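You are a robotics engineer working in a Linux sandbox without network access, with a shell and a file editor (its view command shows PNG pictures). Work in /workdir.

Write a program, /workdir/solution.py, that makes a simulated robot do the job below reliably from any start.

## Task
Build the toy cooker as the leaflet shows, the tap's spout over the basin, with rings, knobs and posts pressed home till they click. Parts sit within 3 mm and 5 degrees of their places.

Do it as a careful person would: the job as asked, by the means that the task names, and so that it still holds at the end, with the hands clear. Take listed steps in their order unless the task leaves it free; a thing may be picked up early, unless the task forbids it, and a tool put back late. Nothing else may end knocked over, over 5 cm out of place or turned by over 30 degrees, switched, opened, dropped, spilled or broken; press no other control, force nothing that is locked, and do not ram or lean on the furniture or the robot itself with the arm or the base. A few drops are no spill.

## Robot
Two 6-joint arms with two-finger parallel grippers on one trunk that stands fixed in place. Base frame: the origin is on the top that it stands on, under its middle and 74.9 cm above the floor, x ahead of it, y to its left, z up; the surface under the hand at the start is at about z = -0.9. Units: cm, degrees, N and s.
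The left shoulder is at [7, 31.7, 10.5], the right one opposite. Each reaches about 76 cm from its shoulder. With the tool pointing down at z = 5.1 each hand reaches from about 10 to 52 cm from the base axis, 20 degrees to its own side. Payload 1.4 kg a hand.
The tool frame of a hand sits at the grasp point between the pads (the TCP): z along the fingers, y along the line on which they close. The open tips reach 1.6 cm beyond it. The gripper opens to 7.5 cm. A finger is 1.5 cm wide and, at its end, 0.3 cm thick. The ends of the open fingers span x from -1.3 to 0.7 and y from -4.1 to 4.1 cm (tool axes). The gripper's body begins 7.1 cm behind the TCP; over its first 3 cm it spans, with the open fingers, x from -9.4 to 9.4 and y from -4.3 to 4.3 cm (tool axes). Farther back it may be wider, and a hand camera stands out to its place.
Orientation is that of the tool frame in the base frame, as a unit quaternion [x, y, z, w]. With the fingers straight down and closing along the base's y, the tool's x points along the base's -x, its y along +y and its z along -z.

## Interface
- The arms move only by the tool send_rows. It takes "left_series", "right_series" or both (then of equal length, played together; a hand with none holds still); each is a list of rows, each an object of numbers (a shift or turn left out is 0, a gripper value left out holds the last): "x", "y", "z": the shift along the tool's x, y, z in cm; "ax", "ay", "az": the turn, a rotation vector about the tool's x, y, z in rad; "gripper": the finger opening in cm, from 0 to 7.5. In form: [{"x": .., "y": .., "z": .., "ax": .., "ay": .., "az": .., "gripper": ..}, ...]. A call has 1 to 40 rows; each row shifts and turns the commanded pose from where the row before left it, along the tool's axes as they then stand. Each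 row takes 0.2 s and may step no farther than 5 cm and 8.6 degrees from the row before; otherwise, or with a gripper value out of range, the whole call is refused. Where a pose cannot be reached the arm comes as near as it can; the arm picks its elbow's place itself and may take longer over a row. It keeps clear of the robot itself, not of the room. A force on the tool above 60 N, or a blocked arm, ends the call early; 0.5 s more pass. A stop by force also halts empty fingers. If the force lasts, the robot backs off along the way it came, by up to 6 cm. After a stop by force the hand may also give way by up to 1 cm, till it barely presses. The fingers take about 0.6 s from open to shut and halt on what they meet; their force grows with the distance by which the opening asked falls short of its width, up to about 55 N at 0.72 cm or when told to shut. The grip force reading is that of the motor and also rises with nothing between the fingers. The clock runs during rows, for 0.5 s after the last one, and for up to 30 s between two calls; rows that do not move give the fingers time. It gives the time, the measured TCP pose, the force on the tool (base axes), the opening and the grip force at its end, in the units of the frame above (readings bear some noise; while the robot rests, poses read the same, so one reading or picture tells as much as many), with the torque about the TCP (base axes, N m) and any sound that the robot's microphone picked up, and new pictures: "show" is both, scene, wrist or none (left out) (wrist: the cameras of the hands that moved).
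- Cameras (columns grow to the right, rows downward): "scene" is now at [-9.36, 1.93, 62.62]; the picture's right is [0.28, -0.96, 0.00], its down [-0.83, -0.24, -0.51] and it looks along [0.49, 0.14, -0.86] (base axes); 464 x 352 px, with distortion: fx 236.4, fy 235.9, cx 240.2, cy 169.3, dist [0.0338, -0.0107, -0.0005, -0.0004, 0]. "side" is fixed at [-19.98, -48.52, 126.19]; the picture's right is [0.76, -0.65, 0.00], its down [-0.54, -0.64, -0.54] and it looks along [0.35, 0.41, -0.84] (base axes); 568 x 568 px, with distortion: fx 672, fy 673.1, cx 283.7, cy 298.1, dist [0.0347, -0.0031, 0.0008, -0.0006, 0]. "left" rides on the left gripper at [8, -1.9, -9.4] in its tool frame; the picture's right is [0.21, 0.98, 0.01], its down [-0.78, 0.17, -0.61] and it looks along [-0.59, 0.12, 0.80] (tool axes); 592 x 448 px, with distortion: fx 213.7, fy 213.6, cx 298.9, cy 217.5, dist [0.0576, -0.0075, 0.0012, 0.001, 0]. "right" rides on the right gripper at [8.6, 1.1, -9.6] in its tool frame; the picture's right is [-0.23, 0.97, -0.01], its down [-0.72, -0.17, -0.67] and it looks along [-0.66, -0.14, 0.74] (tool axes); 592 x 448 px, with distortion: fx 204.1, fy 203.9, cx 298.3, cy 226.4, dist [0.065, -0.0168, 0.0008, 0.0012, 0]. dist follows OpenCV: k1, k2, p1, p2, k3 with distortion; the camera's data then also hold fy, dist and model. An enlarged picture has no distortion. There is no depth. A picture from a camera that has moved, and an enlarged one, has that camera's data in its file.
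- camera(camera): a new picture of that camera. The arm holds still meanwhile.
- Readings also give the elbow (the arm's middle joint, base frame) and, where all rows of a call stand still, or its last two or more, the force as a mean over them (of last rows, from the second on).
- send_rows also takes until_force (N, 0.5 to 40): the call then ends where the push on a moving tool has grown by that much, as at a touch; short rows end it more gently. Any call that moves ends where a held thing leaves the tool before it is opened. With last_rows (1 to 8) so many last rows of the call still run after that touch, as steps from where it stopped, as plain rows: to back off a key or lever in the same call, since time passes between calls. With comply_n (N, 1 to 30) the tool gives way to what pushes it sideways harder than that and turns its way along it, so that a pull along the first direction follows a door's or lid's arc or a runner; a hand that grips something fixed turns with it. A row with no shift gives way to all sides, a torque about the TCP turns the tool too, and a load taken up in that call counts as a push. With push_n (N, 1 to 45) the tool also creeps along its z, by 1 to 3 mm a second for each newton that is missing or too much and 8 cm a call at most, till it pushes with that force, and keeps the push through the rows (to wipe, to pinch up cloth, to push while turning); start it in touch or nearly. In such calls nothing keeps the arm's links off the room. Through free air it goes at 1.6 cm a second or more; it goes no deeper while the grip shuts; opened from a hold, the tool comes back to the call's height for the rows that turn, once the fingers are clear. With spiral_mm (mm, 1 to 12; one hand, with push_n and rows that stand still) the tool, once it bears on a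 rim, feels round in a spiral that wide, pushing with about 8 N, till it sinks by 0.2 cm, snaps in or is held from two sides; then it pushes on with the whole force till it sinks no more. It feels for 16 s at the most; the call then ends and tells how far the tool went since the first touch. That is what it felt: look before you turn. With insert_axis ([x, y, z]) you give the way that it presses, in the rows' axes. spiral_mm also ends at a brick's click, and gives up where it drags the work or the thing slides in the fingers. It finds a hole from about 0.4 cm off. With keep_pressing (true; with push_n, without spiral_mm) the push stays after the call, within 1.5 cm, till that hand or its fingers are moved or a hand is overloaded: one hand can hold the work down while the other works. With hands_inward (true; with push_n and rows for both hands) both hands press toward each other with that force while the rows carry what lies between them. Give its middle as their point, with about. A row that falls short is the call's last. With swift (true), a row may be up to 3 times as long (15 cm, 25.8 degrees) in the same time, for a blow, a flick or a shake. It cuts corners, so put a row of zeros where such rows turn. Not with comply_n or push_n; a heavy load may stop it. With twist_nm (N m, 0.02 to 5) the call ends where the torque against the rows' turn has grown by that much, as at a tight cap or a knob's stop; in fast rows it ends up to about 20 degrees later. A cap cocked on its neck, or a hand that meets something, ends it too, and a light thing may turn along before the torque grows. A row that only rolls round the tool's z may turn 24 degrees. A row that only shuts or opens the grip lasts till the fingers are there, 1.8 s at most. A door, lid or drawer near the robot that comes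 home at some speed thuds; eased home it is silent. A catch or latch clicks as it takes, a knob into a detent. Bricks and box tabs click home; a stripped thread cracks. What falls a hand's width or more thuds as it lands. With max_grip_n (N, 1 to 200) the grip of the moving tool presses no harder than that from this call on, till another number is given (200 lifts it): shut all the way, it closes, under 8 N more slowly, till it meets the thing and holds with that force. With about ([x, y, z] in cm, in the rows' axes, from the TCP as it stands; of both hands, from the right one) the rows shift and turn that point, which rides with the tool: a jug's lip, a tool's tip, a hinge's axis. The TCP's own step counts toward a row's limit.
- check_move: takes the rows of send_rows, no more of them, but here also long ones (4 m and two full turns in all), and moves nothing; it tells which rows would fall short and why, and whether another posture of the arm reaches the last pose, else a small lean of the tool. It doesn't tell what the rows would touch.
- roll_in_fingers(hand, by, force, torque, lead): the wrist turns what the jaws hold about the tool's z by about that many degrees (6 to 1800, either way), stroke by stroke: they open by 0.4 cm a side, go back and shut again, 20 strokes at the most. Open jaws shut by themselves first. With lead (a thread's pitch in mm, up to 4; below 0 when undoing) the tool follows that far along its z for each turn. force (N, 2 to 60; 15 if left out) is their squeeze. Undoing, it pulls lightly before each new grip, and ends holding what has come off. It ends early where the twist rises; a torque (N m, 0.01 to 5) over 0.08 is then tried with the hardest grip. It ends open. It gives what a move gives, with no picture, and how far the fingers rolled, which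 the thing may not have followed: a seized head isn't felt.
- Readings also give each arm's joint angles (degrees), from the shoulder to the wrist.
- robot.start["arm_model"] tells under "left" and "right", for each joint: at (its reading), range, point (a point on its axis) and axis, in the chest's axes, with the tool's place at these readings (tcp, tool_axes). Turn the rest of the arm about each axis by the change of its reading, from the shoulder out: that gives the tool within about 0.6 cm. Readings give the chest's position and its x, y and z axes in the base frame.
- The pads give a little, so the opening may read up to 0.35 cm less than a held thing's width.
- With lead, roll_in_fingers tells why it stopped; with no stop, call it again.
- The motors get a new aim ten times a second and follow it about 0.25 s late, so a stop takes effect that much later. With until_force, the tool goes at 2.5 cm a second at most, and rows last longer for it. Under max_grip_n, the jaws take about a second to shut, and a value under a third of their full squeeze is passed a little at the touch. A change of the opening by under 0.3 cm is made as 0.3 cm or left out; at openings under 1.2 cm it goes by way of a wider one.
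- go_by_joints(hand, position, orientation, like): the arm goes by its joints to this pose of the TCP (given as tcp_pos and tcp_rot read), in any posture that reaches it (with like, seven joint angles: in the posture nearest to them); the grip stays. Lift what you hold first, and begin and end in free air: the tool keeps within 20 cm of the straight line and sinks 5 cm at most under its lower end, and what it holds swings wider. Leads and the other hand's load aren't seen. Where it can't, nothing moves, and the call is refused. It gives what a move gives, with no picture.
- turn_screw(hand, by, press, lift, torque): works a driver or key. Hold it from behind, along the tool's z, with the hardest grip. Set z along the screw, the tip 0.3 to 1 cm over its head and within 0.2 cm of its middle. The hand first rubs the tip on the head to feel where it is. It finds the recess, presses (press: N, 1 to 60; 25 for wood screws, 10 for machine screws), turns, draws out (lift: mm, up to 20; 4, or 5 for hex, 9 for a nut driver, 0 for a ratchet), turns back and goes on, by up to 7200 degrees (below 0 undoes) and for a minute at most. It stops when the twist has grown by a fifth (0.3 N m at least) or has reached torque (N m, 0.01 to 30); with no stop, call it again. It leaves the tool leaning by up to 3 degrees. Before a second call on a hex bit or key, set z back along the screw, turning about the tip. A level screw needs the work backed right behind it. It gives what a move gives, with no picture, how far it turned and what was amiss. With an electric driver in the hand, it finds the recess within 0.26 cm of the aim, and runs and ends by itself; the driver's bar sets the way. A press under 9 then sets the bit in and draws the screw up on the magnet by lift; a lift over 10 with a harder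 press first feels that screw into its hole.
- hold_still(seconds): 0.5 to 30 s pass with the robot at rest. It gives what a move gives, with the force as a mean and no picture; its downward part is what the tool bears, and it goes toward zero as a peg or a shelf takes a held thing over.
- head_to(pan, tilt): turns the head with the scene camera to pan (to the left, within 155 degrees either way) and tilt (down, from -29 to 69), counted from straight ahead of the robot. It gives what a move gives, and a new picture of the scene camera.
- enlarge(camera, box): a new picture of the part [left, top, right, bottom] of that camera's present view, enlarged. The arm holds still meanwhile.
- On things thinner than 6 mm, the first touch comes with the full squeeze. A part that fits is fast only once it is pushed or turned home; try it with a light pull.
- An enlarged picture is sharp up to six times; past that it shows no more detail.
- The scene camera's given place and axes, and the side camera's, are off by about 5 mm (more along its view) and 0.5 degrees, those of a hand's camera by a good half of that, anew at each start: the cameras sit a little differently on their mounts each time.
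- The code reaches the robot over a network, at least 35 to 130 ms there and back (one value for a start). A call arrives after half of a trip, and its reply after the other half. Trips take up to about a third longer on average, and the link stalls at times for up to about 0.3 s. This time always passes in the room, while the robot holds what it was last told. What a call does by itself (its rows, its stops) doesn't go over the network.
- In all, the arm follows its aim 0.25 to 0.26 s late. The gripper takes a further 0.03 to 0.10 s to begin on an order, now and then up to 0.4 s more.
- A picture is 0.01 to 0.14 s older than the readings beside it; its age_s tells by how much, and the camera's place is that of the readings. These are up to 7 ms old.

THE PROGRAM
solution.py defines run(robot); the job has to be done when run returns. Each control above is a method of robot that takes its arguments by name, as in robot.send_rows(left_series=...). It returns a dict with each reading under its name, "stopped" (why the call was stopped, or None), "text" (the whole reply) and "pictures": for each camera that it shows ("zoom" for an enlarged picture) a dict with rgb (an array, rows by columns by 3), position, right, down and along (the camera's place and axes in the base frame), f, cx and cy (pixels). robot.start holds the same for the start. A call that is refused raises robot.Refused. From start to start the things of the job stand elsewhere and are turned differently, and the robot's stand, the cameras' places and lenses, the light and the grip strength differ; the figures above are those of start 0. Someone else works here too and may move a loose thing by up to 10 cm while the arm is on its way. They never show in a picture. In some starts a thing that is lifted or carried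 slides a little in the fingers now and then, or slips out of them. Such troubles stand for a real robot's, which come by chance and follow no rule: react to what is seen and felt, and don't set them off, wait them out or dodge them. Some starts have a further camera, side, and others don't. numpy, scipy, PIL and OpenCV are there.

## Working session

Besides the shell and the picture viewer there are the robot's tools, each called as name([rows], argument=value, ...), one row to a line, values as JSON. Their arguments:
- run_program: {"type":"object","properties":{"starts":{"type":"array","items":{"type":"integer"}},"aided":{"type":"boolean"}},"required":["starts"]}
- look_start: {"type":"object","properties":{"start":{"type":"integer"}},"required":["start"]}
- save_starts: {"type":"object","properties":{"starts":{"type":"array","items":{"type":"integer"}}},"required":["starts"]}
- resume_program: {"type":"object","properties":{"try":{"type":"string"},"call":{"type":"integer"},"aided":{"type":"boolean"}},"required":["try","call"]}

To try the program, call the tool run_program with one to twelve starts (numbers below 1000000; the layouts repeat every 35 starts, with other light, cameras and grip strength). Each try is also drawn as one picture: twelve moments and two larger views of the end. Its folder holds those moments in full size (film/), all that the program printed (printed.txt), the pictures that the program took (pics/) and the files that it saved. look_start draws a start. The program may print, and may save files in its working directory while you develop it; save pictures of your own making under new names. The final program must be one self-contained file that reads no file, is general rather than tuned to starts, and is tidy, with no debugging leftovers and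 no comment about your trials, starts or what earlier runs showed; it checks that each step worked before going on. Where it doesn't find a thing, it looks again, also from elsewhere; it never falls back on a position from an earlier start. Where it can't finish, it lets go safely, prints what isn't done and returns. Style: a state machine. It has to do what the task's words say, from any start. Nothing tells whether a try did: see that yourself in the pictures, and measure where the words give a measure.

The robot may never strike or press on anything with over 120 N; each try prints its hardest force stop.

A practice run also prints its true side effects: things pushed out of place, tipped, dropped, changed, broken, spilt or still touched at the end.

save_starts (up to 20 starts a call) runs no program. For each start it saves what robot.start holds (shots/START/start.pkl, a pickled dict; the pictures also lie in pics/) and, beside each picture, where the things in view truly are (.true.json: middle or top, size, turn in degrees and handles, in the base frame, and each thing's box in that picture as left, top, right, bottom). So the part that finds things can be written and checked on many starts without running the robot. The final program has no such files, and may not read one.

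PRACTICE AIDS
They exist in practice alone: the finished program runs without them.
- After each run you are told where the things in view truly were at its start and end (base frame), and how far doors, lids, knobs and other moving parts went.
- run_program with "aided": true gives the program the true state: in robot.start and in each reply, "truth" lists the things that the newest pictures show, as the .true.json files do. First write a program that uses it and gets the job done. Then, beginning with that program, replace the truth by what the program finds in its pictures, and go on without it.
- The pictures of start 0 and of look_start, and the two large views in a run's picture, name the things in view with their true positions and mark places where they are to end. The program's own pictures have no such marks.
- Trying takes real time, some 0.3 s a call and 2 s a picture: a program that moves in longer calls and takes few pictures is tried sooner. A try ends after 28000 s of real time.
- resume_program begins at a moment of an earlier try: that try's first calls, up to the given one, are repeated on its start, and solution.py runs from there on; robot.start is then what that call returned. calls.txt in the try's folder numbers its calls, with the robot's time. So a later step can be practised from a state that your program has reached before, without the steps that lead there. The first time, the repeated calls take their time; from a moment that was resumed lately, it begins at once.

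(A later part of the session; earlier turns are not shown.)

```bash
cd /workdir && sed -n 1,260p src/e_plan.py
```

```text
# ---------------------------------------------------------------- room and planning

class Thing:
    """One object of the toy; place is "table", "rest", "socket", "hand", "home", or None if it is not known."""

    def __init__(self, kind, pose, place="table"):
        self.kind, self.pose, self.place = kind, pose, place
        self.clicked, self.origin = False, None         # origin is the spot from which it was last taken
        self.showing, self.takes = 0, 0                 # how well the head has seen it at home; how often it was taken
        self.shunned = Counter()                        # how often each arm and grasp has failed with it

    @property
    def corners(self):
        return carry(self.pose, self.kind.corners)

    @property
    def middle(self):
        return carry(self.pose, self.kind.middle[None])[0]


def set_down(group, pose):
    """Moves a group of things as one, so that the first has this pose."""
    change = pose @ inverse(group[0].pose)
    for thing in group:
        thing.pose = change @ thing.pose
    return group


def copy_at(group, pose):
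    return set_down([Thing(thing.kind, thing.pose, thing.place) for thing in group], pose)


def box_distance(points, boxes):
    out = np.full(points.shape[:-1], np.inf)
    for middle, half in boxes:
        beyond = abs(points - middle) - half
        out = np.minimum(out, length(np.maximum(beyond, 0)) + np.minimum(beyond.max(-1), 0))
    return out


class Room:
    """Everything that an arm must keep clear of."""
    CORNER, CELLS = np.array([-40.0, -100.0, 0.0]), (135, 200, 40)      # the 1 cm grid of the fixed things
    FAR = 12.0

    def __init__(self):
        self.table, self.arms, self.edges = -0.4, [], np.zeros((0, 3))
        self.things, self.missing = [], []              # the things whose places are known, and groups of the others
        self.set_clutter(np.zeros(self.CELLS[:2]))

    def other(self, arm):
        return self.arms[arm is self.arms[0]]

    def named(self, name):
        return [thing for thing in self.things if thing.kind.name == name]

    def at(self, *places):
        return [thing for thing in self.things if thing.place in places]

    @property
    def block(self):
        if not self.named("block"):
            raise Trouble("the block is not to be seen")
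        return self.named("block")[0]

    def group(self, thing):
        """A thing on the table with the parts that stand in it."""
        return [thing] + self.at(*{"block": ("home", "socket"), "rest": ("rest",)}.get(thing.kind.name, ()))

    def lose(self, group):
        self.things = [thing for thing in self.things if thing not in group]
        self.missing.append(group)

    @staticmethod
    def lift_for(thing):
        """How far a part has to go straight up to come free."""
        return {"table": 2.0, "rest": 2.2, "socket": thing.kind.entry + 1}[thing.place]

    def set_clutter(self, heights):
        """Takes the height of whatever else stands on each cell of the table."""
        self.heights = heights  #D
        free = np.arange(self.CELLS[2]) + 1 > heights[:, :, None]
        self.clutter = np.full(self.CELLS, self.FAR, np.float32)
        if not free.all():
            self.clutter[:] = np.minimum(ndimage.distance_transform_edt(free) - 0.5, self.FAR)

    def inset(self, points):
        """How far points lie inside the table's edges."""
        return np.min(-(points[..., :2] @ self.edges[:, :2].T + self.edges[:, 2]), -1, initial=99)

    def concealed(self, points, eyes):
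        """Which points the robot's feet or one of the large things hide from the eyes."""
        out = hidden(points, eyes, [prism(np.array(middle), np.array(half)) for middle, half in ROBOT_BOXES[:6]])
        for thing in self.at("table", "rest", "home"):
            if thing.kind.large:
                view = inverse(thing.pose)
                out |= hidden(carry(view, points), carry(view, eyes), thing.kind.solids[:1])
        return out

    def distance(self, points, skip=()):
        out = np.minimum(points[..., 2] - self.table, self.FAR)
        cells = np.moveaxis(points - self.CORNER - (0, 0, self.table), -1, 0)
        out = np.minimum(out, ndimage.map_coordinates(self.clutter, cells, order=1, mode="nearest"))
        for edge in self.edges[self.edges[:, 0] > 0.4]:                 # a wall may rise from any edge ahead
            out = np.minimum(out, -(points[..., :2] @ edge[:2] + edge[2]))
        for thing in self.things:
            if thing.place != "hand" and thing not in skip:
                near = length(points - thing.middle) < thing.kind.radius + self.FAR
                out[near] = np.minimum(out[near], box_distance(carry(inverse(thing.pose), points[near]),
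                                                               thing.kind.boxes))
        return out

    def clearances(self, arm, q, opening, skip=(), loaded=False):
        """The room that an arm has in the postures q[n, 6] from things, the trunk, itself and the other arm."""
        centres, radii = arm.balls(q, opening, loaded)
        things = self.distance(centres, skip) - radii
        things[:, :4] += 0.45                                           # the fingertips work close to things
        trunk = np.full(things.shape, self.FAR)
        trunk[:, :-9] = box_distance(centres[:, :-9], ROBOT_BOXES[:4])
        close = length(centres[..., :2] - (-8, 0)) < 24
        trunk[close] = np.minimum(trunk[close], box_distance(centres[close], ROBOT_BOXES[4:]))
        trunk = (trunk - radii).min(1)
        close = trunk < 6
        read = carry(tool_at(arm.given_base, q[close] - arm.offsets),
                     arm.open_hand(np.broadcast_to(opening, close.shape)[close]))
        guarded = np.minimum(box_distance(read, GUARDED_BOXES) - GUARD_ROOM, box_distance(read, ROBOT_BOXES[4:6]) - 0.7)
        trunk[close] = np.minimum(trunk[close], (guarded - arm.hand[:, 3]).min(1))
        own = length(centres[:, 8:-9:2, None] - centres[:, None, -4:]) - radii[8:-9:2, None] - radii[-4:] + 1
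        wrist = centres[:, -11, :2] - arm.base[:2, 3]                   # must stay ahead of the first joint's axis
        ahead = wrist[:, 0] * np.cos(q[:, 0]) + wrist[:, 1] * np.sin(q[:, 0])
        other, apart = self.other(arm), np.full(things.shape, 2 * self.FAR)
        there, sizes = other.balls(other.q[None], other.opening, True)
        close = ((centres > there.min(1) - self.FAR) & (centres < there.max(1) + self.FAR)).all(2)
        apart[close] = (cdist(centres[close], there[0]) - sizes).min(1)
        return np.array([things.min(1), trunk, own.min((1, 2)), 4 * (ahead - 6), (apart - radii).min(1) - 3])

    def clearance(self, arm, q, opening, skip=(), loaded=False):
        return self.clearances(arm, q, opening, skip, loaded).min(0)

    def path(self, arm, goal, margin=2.5):
        """Free lines of postures that lead from the arm's own to the goal, with the hand as low as may be."""
        ends = np.array([arm.aim, goal])
        room = self.clearances(arm, ends, arm.opening, loaded=True)[:, None] - 0.15
        tips = tool_at(arm.base, ends)[:, :3, 3]

        def free(q):
            away = length(tool_at(arm.base, q)[:, None, :3, 3] - tips)
            needed = np.minimum(margin, (room + 0.15 * away).min(2))
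            return all((self.clearances(arm, q[i::3], arm.opening, loaded=True) >= needed[:, i::3]).all()
                       for i in range(3))

        def line(a, b):
            return np.linspace(a, b, int(abs(b - a).max() / (2 * DEG)) + 12)

        straight, (low, high) = tool_at(arm.base, line(*ends)), arm.limits(0.5 * DEG)
        shares = np.linspace(0, 1, len(straight))
        for hump in (0, 2, 4, 7, 10, 14, 19):
            heights = tips[0, 2] + shares * (tips[1, 2] - tips[0, 2]) + hump * (1 - (2 * shares - 1) ** 8)
            q = np.clip(joints_for(arm.base, shift(z=(heights - straight[:, 2, 3]).clip(0)) @ straight),
                        np.minimum(low, ends.min(0)), np.maximum(high, ends.max(0)))
            if (abs(np.diff([ends[0], *q, goal], axis=0)) < 12 * DEG).all() and free(q):
                return [q]
        trees = [[[end]] for end in ends]                               # free ways that lead off from either end
        for attempt in range(800):
            tree, others, margin = trees[attempt % 2], trees[1 - attempt % 2], 0.999 * margin
            way = tree[RANDOM.integers(len(tree)) if attempt > 12 else 0]
            via = way[-1] + min(0.05 * attempt + 0.1, RANDOM.uniform(0, 0.7)) * (STOWED - way[-1]) * (0, 1, 1, 1, 0, 0)
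            via += RANDOM.uniform(0, min(attempt / 30, 1.5)) * RANDOM.normal(0, (0.25, 0.2, 0.25, 0.3, 0.2, 0.4))
            way = way + [np.clip(via, low, high)]
            if free(line(*way[-2:])):
                tree.append(way)
                for onward in sorted(others, key=lambda onward: length(onward[-1] - way[-1]))[:2]:
                    if free(line(way[-1], onward[-1])):
                        way = (way + onward[::-1])[::1 - 2 * (attempt % 2)]
                        for i in range(len(way) - 2, 0, -1):
                            if free(line(way[i - 1], way[i + 1])):
                                del way[i]
                        return [line(a, b) for a, b in zip(way, way[1:])]
        raise Trouble(f"no free way for the {arm.side} arm")


Spot = namedtuple("Spot", "pose place lift")
Move = namedtuple("Move", "arm grasp source target")
Table = namedtuple("Table", "spot costs poses")


def jaw_room(kind, grasp, taking):
    """The opening of the jaws before they take a part, or after they let it go."""
    return np.minimum(kind.widths[grasp] + (2.4 if taking else 1.0), WIDEST)


def seat(kind, block_pose, place):
    return Spot(block_pose @ shift(*np.array(place) * kind.scale), "home", kind.entry + max(kind.headroom - 0.6, 1.1))


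def reach_costs(arm, q):
    """A cost for each posture that grows near the joints' ends and with a stretched arm; inf if it is out."""
    q, (low, high) = np.nan_to_num(q), arm.limits()
    spare, elbow = np.minimum(q - low, high - q).min(-1) / DEG, q[..., 2] / DEG
    costs = 1.5 * ramp(spare, 12, 0) ** 2 + 7 * ramp(spare, 3.5, 1) + ramp(elbow, 65, 35) + 7 * ramp(elbow, 35, 28)
    return np.where((spare > 1) & (elbow > 28), costs + 0.3 * q[..., 4] ** 2 + 0.12 * q[..., 5] ** 2, np.inf)


def weakness(arm, tools, point):
    """A cost for each tool pose that grows as the arm can press less hard at a point."""
    return ramp(arm.strength(np.nan_to_num(joints_for(arm.base, tools)), point), CLICK_FORCE, 15)


def remoteness(block, poses):
    """A cost for each pose of the block that grows where a post would stand too far out to be pressed hard."""
    seats = carry(poses, block.kind.scale * np.array([place for name, place in STEPS if name == "post"]))
    reach = np.min([length(seats[..., :2] - base[:2]) for base in ARM_BASES.values()], 0)
    return 2 * (reach - 44).clip(0).sum(-1)


def fingertips(swings, tilts):
    """Tool poses that have the fingertips at the origin."""
    return turn(Z, swings) @ turn(Y, -tilts) @ POINTING_DOWN @ shift(z=-FINGER_TIP)


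def cheapest(choices):
    """Of pairs of a cost and a plan the best, or (inf, None)."""
    return min([(np.inf, None), *choices], key=lambda choice: choice[0])


def allot(parts, goals, way):
    """Shares like parts out among their goals; gives the part for the first goal and its way (the cost first)."""
    ways = {(part, i): way(part, goal) for part in parts for i, goal in enumerate(goals[:len(parts)])}
    order = min(itertools.permutations(parts),
                key=lambda order: sum(min(ways[part, i][0], 30 if i else 99) for i, part in enumerate(order)))
    return order[0], ways[order[0], 0]


class Planner:
    """Chooses arms and grasps, and places to put a part down between two grasps."""

    def __init__(self, room):
        self.room = room

    def posture_costs(self, arm, tools, opening, skip=()):
        """A cost for each tool pose that grows near the joints' ends and near obstacles; inf if it is out."""
        q = joints_for(arm.base, tools)
        costs = reach_costs(arm, q)
        ok = np.isfinite(costs)
        if ok.any():
            room = self.room.clearance(arm, q[ok], np.broadcast_to(opening, ok.shape)[ok], skip)
            costs[ok] += np.where(room > 0.35, 1.2 * ramp(room, 1.8, 0.6) + 3 * ramp(room, 0.65, 0.35), np.inf)
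        return costs

    def table(self, thing, spot, taking):
        """For each arm and grasp the cost of working at a spot, and the twin of the spot's pose that gives it."""
        kind, costs, poses = thing.kind, [], []
        twins, grasps = spot.pose @ kind.twins, np.arange(len(kind.grasps))
        tools = twins[:, None] @ kind.grasps
        low = shift(z=kind.drop * (spot.place == "home")) @ tools
        opening = np.broadcast_to(jaw_room(kind, grasps, taking), tools.shape[:2])
        for arm in self.room.arms:
            cost = np.where(arm.fits(kind) & (tools[..., 2, 2] < 0.1), 0.0, np.inf)
```

```bash
cd /workdir && sed -n 260,506p src/e_plan.py
```

```text
            cost = np.where(arm.fits(kind) & (tools[..., 2, 2] < 0.1), 0.0, np.inf)
            for stage in (shift(z=spot.lift + 0.5) @ tools, low, low @ shift(z=-4), shift(z=spot.lift / 2) @ low):
                left = np.isfinite(cost)
                cost[left] = np.maximum(cost[left], self.posture_costs(arm, stage[left], opening[left], [thing]))
            if kind.clicks and spot.place == "home":
                cost += 2 * weakness(arm, tools, spot.pose[:3, 3])
            cost += RANDOM.uniform(0, min(sum(thing.shunned.values()), 3), (len(twins), 1))
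            costs.append(cost.min(0))
            poses.append(twins[cost.argmin(0)])
        return Table(spot, np.array(costs), np.array(poses))

    def best_move(self, thing, source, target):
        costs = source.costs + target.costs[:, thing.kind.settles] + thing.kind.costs
        for (arm, grasp), count in thing.shunned.items():
            costs[self.room.arms.index(arm), grasp] += 1.5 * count
        arm, grasp = np.unravel_index(costs.argmin(), costs.shape)
        return costs[arm, grasp], Move(self.room.arms[arm], grasp, source.poses[arm, grasp],
                                       target.spot._replace(pose=target.poses[arm, grasp]))

    def has_room(self, thing, poses, margin, keep_off=()):
        """Whether a part that lay on the table at each of these poses would have that margin all round."""
        points = carry(poses, thing.kind.balls[:, :3])[:, :, None] + margin * halo(UP, 8)
        points[..., 2] = self.room.table + 1.5
        space = np.minimum(self.room.distance(points, [thing]), box_distance(points, ROBOT_BOXES))
        for other in keep_off:
            space = np.minimum(space, box_distance(carry(inverse(other.pose), points), other.kind.boxes) - 2)
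        return (np.minimum(space, self.room.inset(points) - 3) > 1.45).all((1, 2))

    def table_spots(self, thing, count, keep_off=()):
        """Ways to put a part down on that many free places of the table that lie well within reach."""
        room, kind, stands = self.room, thing.kind, [np.zeros((0, 4, 4))]
        for lie in kind.lies:
            if kind.round or lie[2, :3] @ thing.pose[2, :3] > 0.9 or (kind.name, thing.place) == ("tap", "hand"):
                yaws = [0] if kind.round and abs(lie[2, 2]) > 0.9 else range(0, 180 if kind.large else 360, 30)
                stands.append(turn(Z, np.radians(yaws)) @ lie)
        points, spots = grid(np.arange(11, 56, 3), np.arange(-57, 66, 3), [room.table]), []
        reach = np.array([length(points[:, :2] - base[:2]) for base in ARM_BASES.values()])
        costs = (abs(reach - 32).max(0) / 12 + ramp(reach.min(0), 26, 16) * 4 + length(points - thing.middle) / 25
                 - room.distance(points + (0, 0, 7), [thing]))
        for i in np.argsort(costs):
            if count and np.isfinite(costs[i]):
                poses = shift(*points[i]) @ np.concatenate(stands)
                poses = poses[self.has_room(thing, poses, 2.0, keep_off)]
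                if len(poses):
                    costs[length(points - points[i]) < 11], count = np.inf, count - 1
                    spots += [Spot(pose, "table", 2.0) for pose in poses]
        return spots

    def taking(self, thing):
        if thing.place == "hand":
            costs = np.full((2, len(thing.kind.grasps)), np.inf)
            for arm, row in zip(self.room.arms, costs):
                if arm.load is thing:
                    row[arm.grasp] = 0
            return Table(None, costs, np.tile(thing.pose, costs.shape + (1, 1)))
        return self.table(thing, Spot(thing.pose, thing.place, self.room.lift_for(thing)), True)

    def turned_seats(self, thing):
        """Halts of the tap in its hole with the spout turned the wrong way."""
        goal = seat(thing.kind, self.room.block.pose, TAP_STEP[1])
        return [self.table(thing, Spot(pose, "socket", goal.lift), False)
                for pose in goal.pose @ turn(Z, np.array([90, 180, 270]) * DEG)
                if thing.kind.name == "tap" and max(gap(pose, thing.pose)) > 0.7]

    def onward(self, thing, goal):
        """The goal and the halts on the block, each with the cost from there on."""
        ways = [(0, self.table(thing, goal, False))]
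        for halt in 2 * self.turned_seats(thing):
            ways.append((3 + self.best_way(thing, halt, ways)[0], halt))
        return ways

    def relays(self, thing, ways, count=6):
        """Halts on the table, each with the cost from there on by one of these ways."""
        halts = [self.table(thing, spot, True) for spot in self.table_spots(thing, count)]
        return [(3 + self.best_way(thing, halt, ways)[0], halt) for halt in halts]

    def best_way(self, thing, source, ways):
        moves = [(more, *self.best_move(thing, source, target)) for more, target in ways]
        return cheapest((more + cost, move) for more, cost, move in moves)

    def route(self, thing, goal):
        """The cost (inf without a way) and the first move that bring a part to its goal, if need be by the table."""
        start, ways = self.taking(thing), self.onward(thing, goal)
        for too_dear, count in (7, 6), (30, 20):
            if self.best_way(thing, start, ways)[0] > too_dear and thing.place == "table" and start.costs.min() < 99:
                ways += self.relays(thing, ways, count)
        return self.best_way(thing, start, ways)

    def way_aside(self, thing, keep_off):
        """The cost and the move that put a part down clear of other things."""
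        ways = [(3, self.table(thing, spot, True)) for spot in self.table_spots(thing, 5, keep_off)]
        ways += [(0, halt) for halt in self.turned_seats(thing) if thing.place == "socket"]
        return self.best_way(thing, self.taking(thing), ways)

    def nudging(self, thing):
        """The arm, and the poses from and to which its fingers push a part to where it can be taken; or None."""
        room, found, balls = self.room, [], thing.kind.balls
        swings, tilts = grid(np.arange(0, 360, 15), (0, 15, 30, 42, -15, -30)).T * DEG
        hands = shift(z=0.3 + 0.7 * abs(np.sin(tilts))) @ fingertips(swings, tilts)
        for way in spin(turn(Z, np.arange(0, 360, 20) * DEG), np.array([[1.0, 0, 0]]))[:, 0]:
            poses = shift(*np.outer(way, (2, 4, 6, 8))) @ thing.pose
            there, behind = carry(poses, balls[:, :3]) + (0, 0, 1), ((thing.corners - thing.middle) @ way).min() - 1.5
            if (room.distance(there, [thing]) < balls[:, 3]).any() or room.inset(there).min() < 4:
                continue
            first, last = (shift(*thing.middle[:2] + s * way[:2], room.table) @ hands for s in (behind, behind + 10))
            freed = self.table(thing, Spot(poses[-2], "table", 2.0), True).costs
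            for arm in room.arms:
                costs = np.max([self.posture_costs(arm, tools, NUDGE_OPENING, skip) for tools, skip in (
                    (shift(z=4) @ first, []), (first, []), ((first + last) / 2, [thing]), (last, [thing]))], 0)
                costs += 2 * abs(hands[:, :3, 0] @ (way[1], -way[0], 0)) + 40 / (np.isfinite(freed).sum() + 1e-9)
                found.append((costs.min(), (arm, first[costs.argmin()], last[costs.argmin()])))
        return cheapest(push for push in found if push[0] < 99)[1]

    def pressing(self, thing, arm_at_hand):
        """The arm and the pose in which shut fingers best touch a part's top, a wide one at its high side; or None."""
        x, _, z = thing.kind.corners.max(0)
        slope = thing.pose[2, :2] * (1, thing.kind.round)
        out = 0.87 * x * (x > 2 and (length(slope) * x > 0.12 or thing.kind.name == "basin"))
        asides = (0, 30, -30, 55, -55) if out and thing.kind.round else (0,)
        swings, tilts, asides = grid(np.arange(0, 360, 15), np.arange(0, 51, 10), asides).T * DEG
        tops = thing.pose @ turn(Z, np.arctan2(slope[1], slope[0]) + asides) @ shift(out, 0, z)
        tools = shift(*tops[:, :3, 3].T) @ fingertips(swings, tilts) @ shift(-0.6 * (tilts > 0))
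        found = []
        for arm in self.room.arms:
            costs = np.maximum(*[self.posture_costs(arm, shift(z=z) @ tools, 0.0, [thing]) for z in (2, -0.5)])
            costs += 2 * tilts + 2 * abs(asides) + 3 * (arm is not arm_at_hand)
            costs += 12 * thing.kind.clicks * weakness(arm, tools, thing.middle)
            found.append((costs.min(), (arm, tools[costs.argmin()])))
        return cheapest(found)[1]

    def gripping(self, thing):
        """The move with the grasp in which a part can be pressed hardest where it stands; or None."""
        table = self.table(thing, Spot(thing.pose, "home", 0), True)
        for arm, costs, poses in zip(self.room.arms, table.costs, table.poses):
            costs += 6 * weakness(arm, poses @ thing.kind.grasps, thing.middle)
        return self.best_way(thing, table, [(0, table)])[1]

    def lookouts(self, arm, points, reach, count):
        """Postures well clear of everything, the places of the hand's camera in them, and which points it sees."""
        q = RANDOM.uniform(*arm.limits(6 * DEG), (count, 6))
        toward = points[RANDOM.integers(len(points), size=count)] - ARM_BASES[arm.side]
        q[:, 0] = np.arctan2(toward[:, 1], toward[:, 0]) + RANDOM.uniform(-0.9, 0.9, count)
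        q[:, 1:3] = RANDOM.uniform((-25 * DEG, 45 * DEG), (65 * DEG, 150 * DEG), (count, 2))
        q[:, 4] *= 0.6
        tools = tool_at(arm.base, q)
        lowest = 22 if any(len(group) > 1 for group in self.room.missing) else 9        # posts may stand anywhere
        q = q[(tools[:, 2, 2] < -0.35) & (tools[:, 2, 3] > lowest) & (abs(q[:, 0]) < 110 * DEG)]
        eyes = tool_at(arm.base, q) @ arm.mount
        there, away = carry(inverse(eyes), points), eyes[:, None, :3, 3] - points
        seen = (arm.lens.holds(arm.lens.project(there), 15) & (there[..., 1] < 0.15 * there[..., 2])
                & (length(away) < reach) & (away[..., 2] > 0.38 * length(away)))
        keep = np.argsort(-seen.sum(1))[:1500]
        keep = keep[self.room.clearance(arm, q[keep], WIDEST) > 6]
        q, eyes, seen = q[keep], eyes[keep, :3, 3], seen[keep]
        rows, columns = seen.nonzero()
        seen[rows, columns] = ~self.room.concealed(points[columns], eyes[rows])
        return q, eyes, seen

    # -- where the block should stand

    def open_step(self, steps):
        """The loose parts and the free seats of the kind that the first of these steps is about."""
        loose = [thing for thing in self.room.named(steps[0][0]) if thing.place != "home"]
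        return loose, [seat(loose[0].kind, self.room.block.pose, place) for name, place in steps
                       if loose and name == steps[0][0]]

    def rough_route(self, thing, goal):
        """Quick guesses at the cost of a route, from where the part is and from a handy place on the table."""
        start, ways = self.taking(thing), self.onward(thing, goal)
        direct = self.best_way(thing, start, ways)[0]
        if thing.place == "rest" or (direct < 7 and thing.kind.name != "tap"):
            return direct, direct + 3
        relays = self.relays(thing, ways)
        handy = cheapest(relays)[0]
        nudged = handy + (20 if start.costs.min() < 99 else 9)
        return min(self.best_way(thing, start, ways + relays)[0], nudged), handy + 3

    def building_cost(self, block, pose, steps, aside=()):
        """How hard the remaining steps would be with the block at this pose; 30 counts for one out of reach."""
        before = [(thing, thing.pose, thing.place) for thing in self.room.things]
        total, block.pose = 0, pose
        for i, (name, _) in enumerate(steps):
            loose, goals = self.open_step(steps[i:])
            if loose:
                thing, costs = allot(loose, goals, self.rough_route)
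                total += min(costs[thing in aside] * (2 if name in ("post", "board", "plank") else 1), 30)
                thing.pose, thing.place = goals[0].pose, "home"
        for thing, old_pose, old_place in before:
            thing.pose, thing.place = old_pose, old_place
        return total

    def rough_costs(self, poses, steps):
        """A quick guess of building_cost for many poses, from the reach for the high parts alone."""
        total = np.zeros(len(poses))
        for name, place in steps:
            for thing in [t for t in self.room.things if t.kind.name == name and t.place == "rest"][:1]:
                kind, start, best = thing.kind, self.taking(thing), np.full(len(poses), 15.0)
                goal = seat(kind, np.eye(4), place)
                for arm, costs in zip(self.room.arms, start.costs + kind.costs):
                    easy = np.argsort(costs)[:min(40, np.isfinite(costs).sum())]
                    tools = (shift(z=goal.lift + 0.5) @ goal.pose @ kind.twins)[:, None] @ kind.grasps[easy]
                    cost = costs[easy] + reach_costs(arm, joints_for(arm.base, poses[:, None, None] @ tools))
                    best = np.minimum(best, cost.min((1, 2), initial=np.inf))
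                total += 2 * best
        return total

    def drag(self, block, pose):
        """The cost, arm and grasp to slide the block to a pose, and the loose parts that lie in its way."""
        room, kind = self.room, block.kind
        way = blend(block.pose, pose, np.linspace(0, 1, 7))
        light = [t for t in room.things if t.place == "table" and t.kind.entry]
        rim = carry(way, kind.points[kind.points[:, 2] == 0][:120:2] - (0, 0, 3))
        space = np.minimum(room.distance(rim, light + [block]), box_distance(rim, ROBOT_BOXES)).min(1)
        if (space < np.minimum(2.3, space[0] - 0.2 + 0.5 * np.arange(7))).any() or room.inset(rim).min() < 2:
            return np.inf, None, None, []
        aside = []
        for thing in light:
            space = box_distance(carry(inverse(way) @ thing.pose, thing.kind.balls[:, :3]), kind.boxes[:1]).min(1)
            if (space < np.minimum(3.5, space[0] - 0.2 + 0.5 * np.arange(7))).any():
                aside.append(thing)
        if not all(np.isfinite(self.taking(thing).costs).any() for thing in aside):
            return np.inf, None, None, []
        tools = np.concatenate([way[::2], shift(z=4) @ way[::6]])[:, None] @ kind.grasps
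        costs = np.array([self.posture_costs(arm, tools, WIDEST, [block] + aside).max(0) + kind.costs
                          for arm in room.arms])
        arm, grasp = np.unravel_index(costs.argmin(), costs.shape)
        return costs.min() + 3 * len(aside), room.arms[arm], grasp, aside

    def better_stand(self, block, steps):
        """A pose to which it pays to slide the block, or None if it stands well enough."""
        now = self.building_cost(block, block.pose, steps) + remoteness(block, block.pose)
        moves = grid(np.arange(-16, 13, 4), np.arange(-16, 17, 4), np.arange(-75, 76, 15))
        poses = shift(moves[:, 0], moves[:, 1]) @ block.pose @ turn(Z, moves[:, 2] * DEG)
        effort = 6 + 0.25 * length(moves[:, :2]) + 0.05 * abs(moves[:, 2]) + remoteness(block, poses)
        best, tried = (now, None), 0
        if now > 46:
            order = effort + self.rough_costs(poses, steps)
            for i in np.argsort(order):
                if tried < (5 if best[0] < 63 else 16) and np.isfinite(order[i]):
                    cost, _, _, aside = self.drag(block, poses[i])
                    if np.isfinite(cost):
                        tried += 1
                        order[length((moves - moves[i]) / (4, 4, 15)) < 1.8] = np.inf
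                        cost += effort[i] + self.building_cost(block, poses[i], steps, aside)
                        if cost < best[0]:
                            best = cost, poses[i]
        return best[1]
```

```bash
cd /workdir && cat src/z_job.py
```

```text
# ---------------------------------------------------------------- the job

State = Enum("State", "PARK ORIENT CALIBRATE SURVEY EXPLORE REVIEW ARRANGE CHOOSE NUDGE TAKE PLACE CHECK PRESS "
                      "RECOVER GIVE_UP DONE")


class Job:
    """The state machine: each state is a method that does its work and returns the next state."""
    PATIENCE = 8                                        # troubles in one step before the job is given up

    def __init__(self, robot):
        self.robot, self.room = robot, Room()
        self.room.arms = [Arm(robot, self.room, side) for side in ARM_BASES]
        self.head = Head(robot, self.room)
        self.finder, self.planner = Finder(self.room), Planner(self.room)
        self.handling = Handling(self.room, self.head, self.planner)
        self.kinds, self.views, self.troubles, self.searches = {}, [], 0, 0
        self.done = {}                                  # the part that each finished step has put in
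        self.stand, self.slides = None, 0               # where the block is to be slid, and how often it has been
        self.step, self.thing, self.move, self.on_block, self.presses = None, None, None, None, 0
        self.state = State.PARK

    @property
    def steps(self):
        return [step for step in STEPS if step not in self.done]

    def run(self):
        while self.state is not State.DONE:
            snapshot(self)  #D
            try:
                self.state = getattr(self, self.state.name.lower())()
            except (Trouble, self.robot.Refused) as trouble:
                note("TROUBLE", trouble)  #D
                print(f"{self.state.name.lower()}: {str(trouble)[:100]}")
                self.troubles += 1
                if self.state in (State.TAKE, State.PLACE, State.CHECK):
                    self.thing.shunned[self.move.arm, self.move.grasp] += 1
                self.state = State.RECOVER if self.troubles < self.PATIENCE else State.GIVE_UP

    def stow(self, but=None):
        """Folds the empty arms out of the way; one that holds a part waits over where it took it."""
        for arm in self.room.arms:
            if arm is not but and not arm.stowed:
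                if arm.load:
                    arm.hover(shift(z=4) @ arm.load.origin.pose @ inverse(arm.grip))
                else:
                    arm.rise(3)
                    arm.travel(STOWED)
                    arm.resync()

    def look_behind_arms(self):
        """Has the head look for what is missing where the folded arms hide the table."""
        for arm in self.room.arms:
            q = REACHING_ACROSS[arm.side]
            if self.room.missing and not arm.load and self.room.clearance(arm, q[None], arm.opening) > 5:
                arm.travel(q, 5)
                self.finder.refuted = {}
                self.finder.find_missing(self.head.look_round([-q[0] / DEG]), self.head)
                arm.travel(STOWED, 5)

    # -- getting to know the place

    def park(self):
        """Lifts both hands clear of whatever they start next to, and folds the arms out of the head's view."""
        for arm in self.room.arms:
            arm.rise(12)
            for q in np.r_[arm.aim[0], STOWED[1:3], arm.aim[3:]], STOWED:
                arm.swing(np.linspace(arm.aim, q, 60))
            arm.resync()
        return State.ORIENT

    def orient(self):
        """Finds the table and the large things, well enough to move about."""
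        room, finder = self.room, self.finder
        self.stow()
        views = self.head.look_round()
        finder.map_table(views)
        room.things = []
        for make in (make_block, make_leaflet):
            finder.find_sized(make, views, self.head)
        room.missing = [filled_rest(make_kinds(room.block.kind.scale))]
        finder.find_missing(views, self.head)
        self.look_behind_arms()
        finder.map_clutter(views)
        return State.CALIBRATE

    def calibrate(self):
        """Looks at the block from many sides to learn how far the readings are off, and how large the toy is."""
        room, block = self.room, self.room.block
        calibration = Calibration(room, self.head, block)
        calibration.check(0, 0)
        for arm in room.arms:
            for q in calibration.postures(arm, self.planner, 10):
                arm.travel(q, 5)
                seen = len(calibration.sightings[arm])
                picture = arm.look() if seen < 2 else arm.zoom(block.corners, 2.5)
                if not calibration.add(arm, picture, 0.4 + 1.6 / (seen + 1), 0.8 + 2.7 / (seen + 1)):
                    arm.travel(STOWED, 5)
                    calibration.check(0, 0)
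            arm.travel(STOWED, 5)
            if len(calibration.sightings[arm]) < 7:
                raise Trouble(f"the {arm.side} hand's camera has not seen the block often enough")
        for pan, tilt in (40, 10), (-40, 10), (0, -15):
            calibration.check(pan, tilt)
        calibration.weed_out()
        for arm in room.arms: note(arm.side, arm.offsets / DEG, arm.mount_error[:3], untwist(inverse(arm.given_base) @ arm.base) / np.repeat((1, DEG), 3), arm.backlash / DEG)  #D
        note("chi", (calibration.misses(calibration.values)[len(calibration.values):].reshape(-1, 6) ** 2).sum(1).round(0), "L", block.kind.scale * 27, room.table)  #D
        self.kinds = make_kinds(block.kind.scale)
        room.missing = [filled_rest(self.kinds)] + [[Thing(self.kinds[name], np.eye(4), None)] for name, _ in STEPS
                                                    if name not in ("post", "board")]
        for rest in room.named("rest"):
            set_down(room.missing[0], shift(z=room.table - rest.pose[2, 3]) @ rest.pose)[0].place = "table"
        room.things, self.finder.refuted = [block], {}
        return State.SURVEY

    def survey(self):
        """Checks that everything still is where it was, and looks for what is missing."""
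        room, finder = self.room, self.finder
        self.stow()
        self.views = self.head.look_round([5])
        for thing in room.at("table"):
            if thing.kind.name in self.kinds and not finder.confirm(room.group(thing), self.views[0], self.head):
                room.lose(room.group(thing))
        if room.missing:
            self.views += self.head.look_round([50, -50])
            if not room.named("leaflet"):
                finder.map_table(self.views)
                finder.find_sized(make_leaflet, self.views, self.head)
            finder.find_missing(self.views, self.head)
            finder.map_clutter(self.views)
        if not room.missing:
            self.searches = 0
        wanted = ["block"] + [name for name, _ in self.steps[:1]]
        urgent = any(thing.kind.name in wanted for group in room.missing for thing in group)
        return State.EXPLORE if room.missing and self.searches < (3 if urgent else 1) else State.REVIEW

    def explore(self):
        """Looks for what is still missing with the hands' cameras, first where the head cannot see."""
        room, finder, lookouts = self.room, self.finder, []
        self.searches += 1
        self.look_behind_arms()
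        cells = finder.cells(3.5) + (0, 0, 0.5)
        unseen = np.where(room.concealed(cells, self.views[0].pose[None, :3, 3])
                          | self.views[0].behind_robot(carry(inverse(self.views[0].pose), cells)), 1, 0.05)
        for arm in room.arms:
            if room.missing and not arm.load:
                postures, _, seen = self.planner.lookouts(arm, cells, 42, 1500)
                lookouts += [(arm, q, row) for q, row in zip(postures, seen)]
        for _ in range(12):
            if room.missing and lookouts:
                arm, q, seen = max(lookouts, key=lambda lookout: unseen @ lookout[2])
                unseen[seen] *= 0.03
                self.stow(but=arm)
                arm.travel(q, 5)
                finder.find_missing([arm.look()], arm)
        self.stow()
        finder.map_clutter(self.views)
        finder.refuted = {}
        return State.REVIEW

    def review(self):
        """Looks whether the parts that no click holds are still in place; a doubtful one is checked from close by."""
        room, steps = self.room, {part: step for step, part in self.done.items() if not part.clicked}
        if not steps or room.at("socket", "hand"):
            return State.ARRANGE
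        picture = self.head.zoom(np.vstack([thing.corners for thing in room.group(room.block)]), 1)
        for part, showing in self.finder.showing(list(steps)[::-1], picture).items():
            note("  review", part.kind.name, "%.2f %.2f" % (showing, part.showing))  #D
            if showing < 0.62 * part.showing:
                arm = min(room.arms, key=lambda arm: abs(length(arm.base[:3, 3] - part.middle) - 40))
                self.handling.bring_camera(arm, part.corners + (0, 0, 2.5))
                self.step, self.thing, self.move, self.presses = steps[part], part, Move(arm, 0, None, None), 0
                self.on_block = shift(*np.multiply(self.step[1], part.kind.scale))
                del self.done[self.step]
                return State.CHECK
            part.showing = max(showing, part.showing)
        return State.ARRANGE

    def arrange(self):
        """Slides the bare block to where the arms can build on it, once the small parts are out of its way."""
        room, block = self.room, self.room.block
        if room.at("home", "socket", "hand") or self.slides >= 3:
            return State.CHOOSE
        if self.stand is None:
            self.stand = self.planner.better_stand(block, self.steps)
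        if self.stand is None:
            return State.CHOOSE
        cost, arm, grasp, aside = self.planner.drag(block, self.stand)
        note("STAND", (self.stand - block.pose)[:2, 3], "%.0f" % np.degrees(heading(inverse(block.pose) @ self.stand)), cost, grasp, [t.kind.name for t in aside])  #D
        if aside:
            self.thing = aside[0]
            way = [Thing(block.kind, pose) for pose in blend(block.pose, self.stand, np.linspace(0, 1, 5))]
            cost, self.move = self.planner.way_aside(self.thing, way)
            if np.isfinite(cost):
                return State.TAKE
        stand, self.stand, self.slides = self.stand, None, self.slides + 1
        if np.isfinite(cost):
            self.stow(but=arm)
            self.handling.slide_block(arm, grasp, stand)
        return State.SURVEY

    # -- one step of the leaflet

    def choose(self):
        """Picks the part, the arm and the grasp for the next step."""
        if not self.steps:
            self.stow()
            silent = [part.kind.name for part in self.done.values() if part.kind.clicks and not part.clicked]
            print("All is in place, but not clicked home: " + ", ".join(silent) if silent else "The cooker is built.")
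            return State.DONE
        room, self.step, name = self.room, self.steps[0], self.steps[0][0]
        loose, goals = self.planner.open_step(self.steps)
        for thing in room.at("hand"):
            move = thing in loose and self.planner.route(thing, goals[0])[1]
            if not move or (thing.origin.place == "table" and self.troubles % 2 == 0):
                move = self.planner.way_aside(thing, [])[1]
            self.move = move or self.move._replace(target=thing.origin)
            self.on_block = inverse(room.block.pose) @ self.move.target.pose
            return State.PLACE
        if not loose:
            raise Trouble(f"the {name} is not to be found")
        started = [thing for thing in loose if thing.place == "socket"]
        self.thing, (cost, self.move) = allot(started or loose, goals, self.planner.route)
        for tap in room.named("tap"):
            if name == "basin" and tap in room.group(room.block) and gap(tap.pose, room.block.pose)[1] < 45 * DEG:
                self.done.pop(TAP_STEP, None)           # its spout is in the basin's way
                self.thing, tap.place = tap, "socket"
                cost, self.move = self.planner.way_aside(tap, [])
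        if not self.move:
            return State.NUDGE
        note("CHOSE", name, "%.1f" % cost, self.move.arm.side, self.move.grasp, self.move.target.place, "tilt %.0f" % np.degrees(np.arccos(-self.thing.kind.grasps[self.move.grasp][2, 2])))  #D
        self.on_block = inverse(room.block.pose) @ self.move.target.pose
        return State.TAKE

    def nudge(self):
        """Pushes a part that no grasp will do for to another place; failing that, looks for it anew."""
        push = self.thing.place == "table" and self.planner.nudging(self.thing)
        if push:
            self.handling.nudge(self.thing, *push)
        elif self.thing.place == "table":
            self.room.lose([self.thing])
        raise Trouble(f"the {self.thing.kind.name} lay out of reach")

    def take(self):
        self.thing.takes += 1
        if self.thing.takes > 2 * self.PATIENCE:
            return State.GIVE_UP
        self.stow(but=self.move.arm)
        self.handling.take(self.thing, self.move)
        return State.PLACE

    def place(self):
        arm, spot = self.move.arm, self.move.target
        if spot.place in ("table", "rest"):
            self.handling.put_down(arm, spot.pose, spot.place)
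        else:
            self.handling.insert(arm, self.on_block)
        self.presses = 0
        return State.CHECK if spot.place == "home" else State.SURVEY

    def check(self):
        """Measures how the part sits, and decides whether it needs pressing or has to be put in anew."""
        thing = self.thing
        thing.place, thing.showing = "socket", 0
        if thing.clicked:
            thing.place, self.done[self.step] = "home", thing
        aside, height, angle = self.handling.measure(self.move.arm, thing, self.on_block)
        note("SEATED", thing.kind.name, "%.2f %.2f %.1f" % (aside, height, angle / DEG), thing.clicked)  #D
        leeway = 0.1 * self.presses * (thing.kind.name == "board")      # its foot is hard to see from above
        seated = aside < 0.28 and height < 0.22 + leeway and angle < 4.5 * DEG
        if thing.clicked or (seated and (self.presses == 2 or not thing.kind.clicks)):
            thing.place, self.done[self.step], self.troubles = "home", thing, 0
            thing.pose = self.handling.seat_for(thing.kind, self.on_block)
            return State.SURVEY
        if aside < 0.5 and angle < 20 * DEG and self.presses < 2:
            return State.PRESS
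        raise Trouble(f"the {thing.kind.name} does not sit right")

    def press(self):
        """Presses a part with the fingertips; a post, whose top is slender, is first tried in a stronger grasp."""
        self.presses += 1
        move = self.thing.kind.name == "post" and self.presses == 1 and self.planner.gripping(self.thing)
        push = not move and self.planner.pressing(self.thing, self.move.arm)
        self.move = move or (self.move._replace(arm=push[0]) if push else self.move)
        self.stow(but=self.move.arm)
        if move:
            self.handling.press_in_grip(self.thing, move)
        elif push:
            self.handling.press(self.thing, *push)
        return State.CHECK

    # -- when something has gone wrong

    def recover(self):
        for arm in self.room.arms:
            if not arm.stowed:
                self.handling.withdraw(arm)
        self.finder.refuted = {}
        return State.SURVEY if self.kinds else State.ORIENT

    def give_up(self):
        try:
            for arm in self.room.arms:
                if arm.load:
                    self.handling.withdraw(arm)
                if arm.load:
                    self.handling.put_down(arm, *arm.load.origin[:2])
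            self.stow()
        except (Trouble, self.robot.Refused) as trouble:
            print(f"The hands could not be cleared: {trouble}")
        print("Not put in:", ", ".join(name for name, _ in self.steps))
        return State.DONE


def run(robot):
    Job(robot).run()
```

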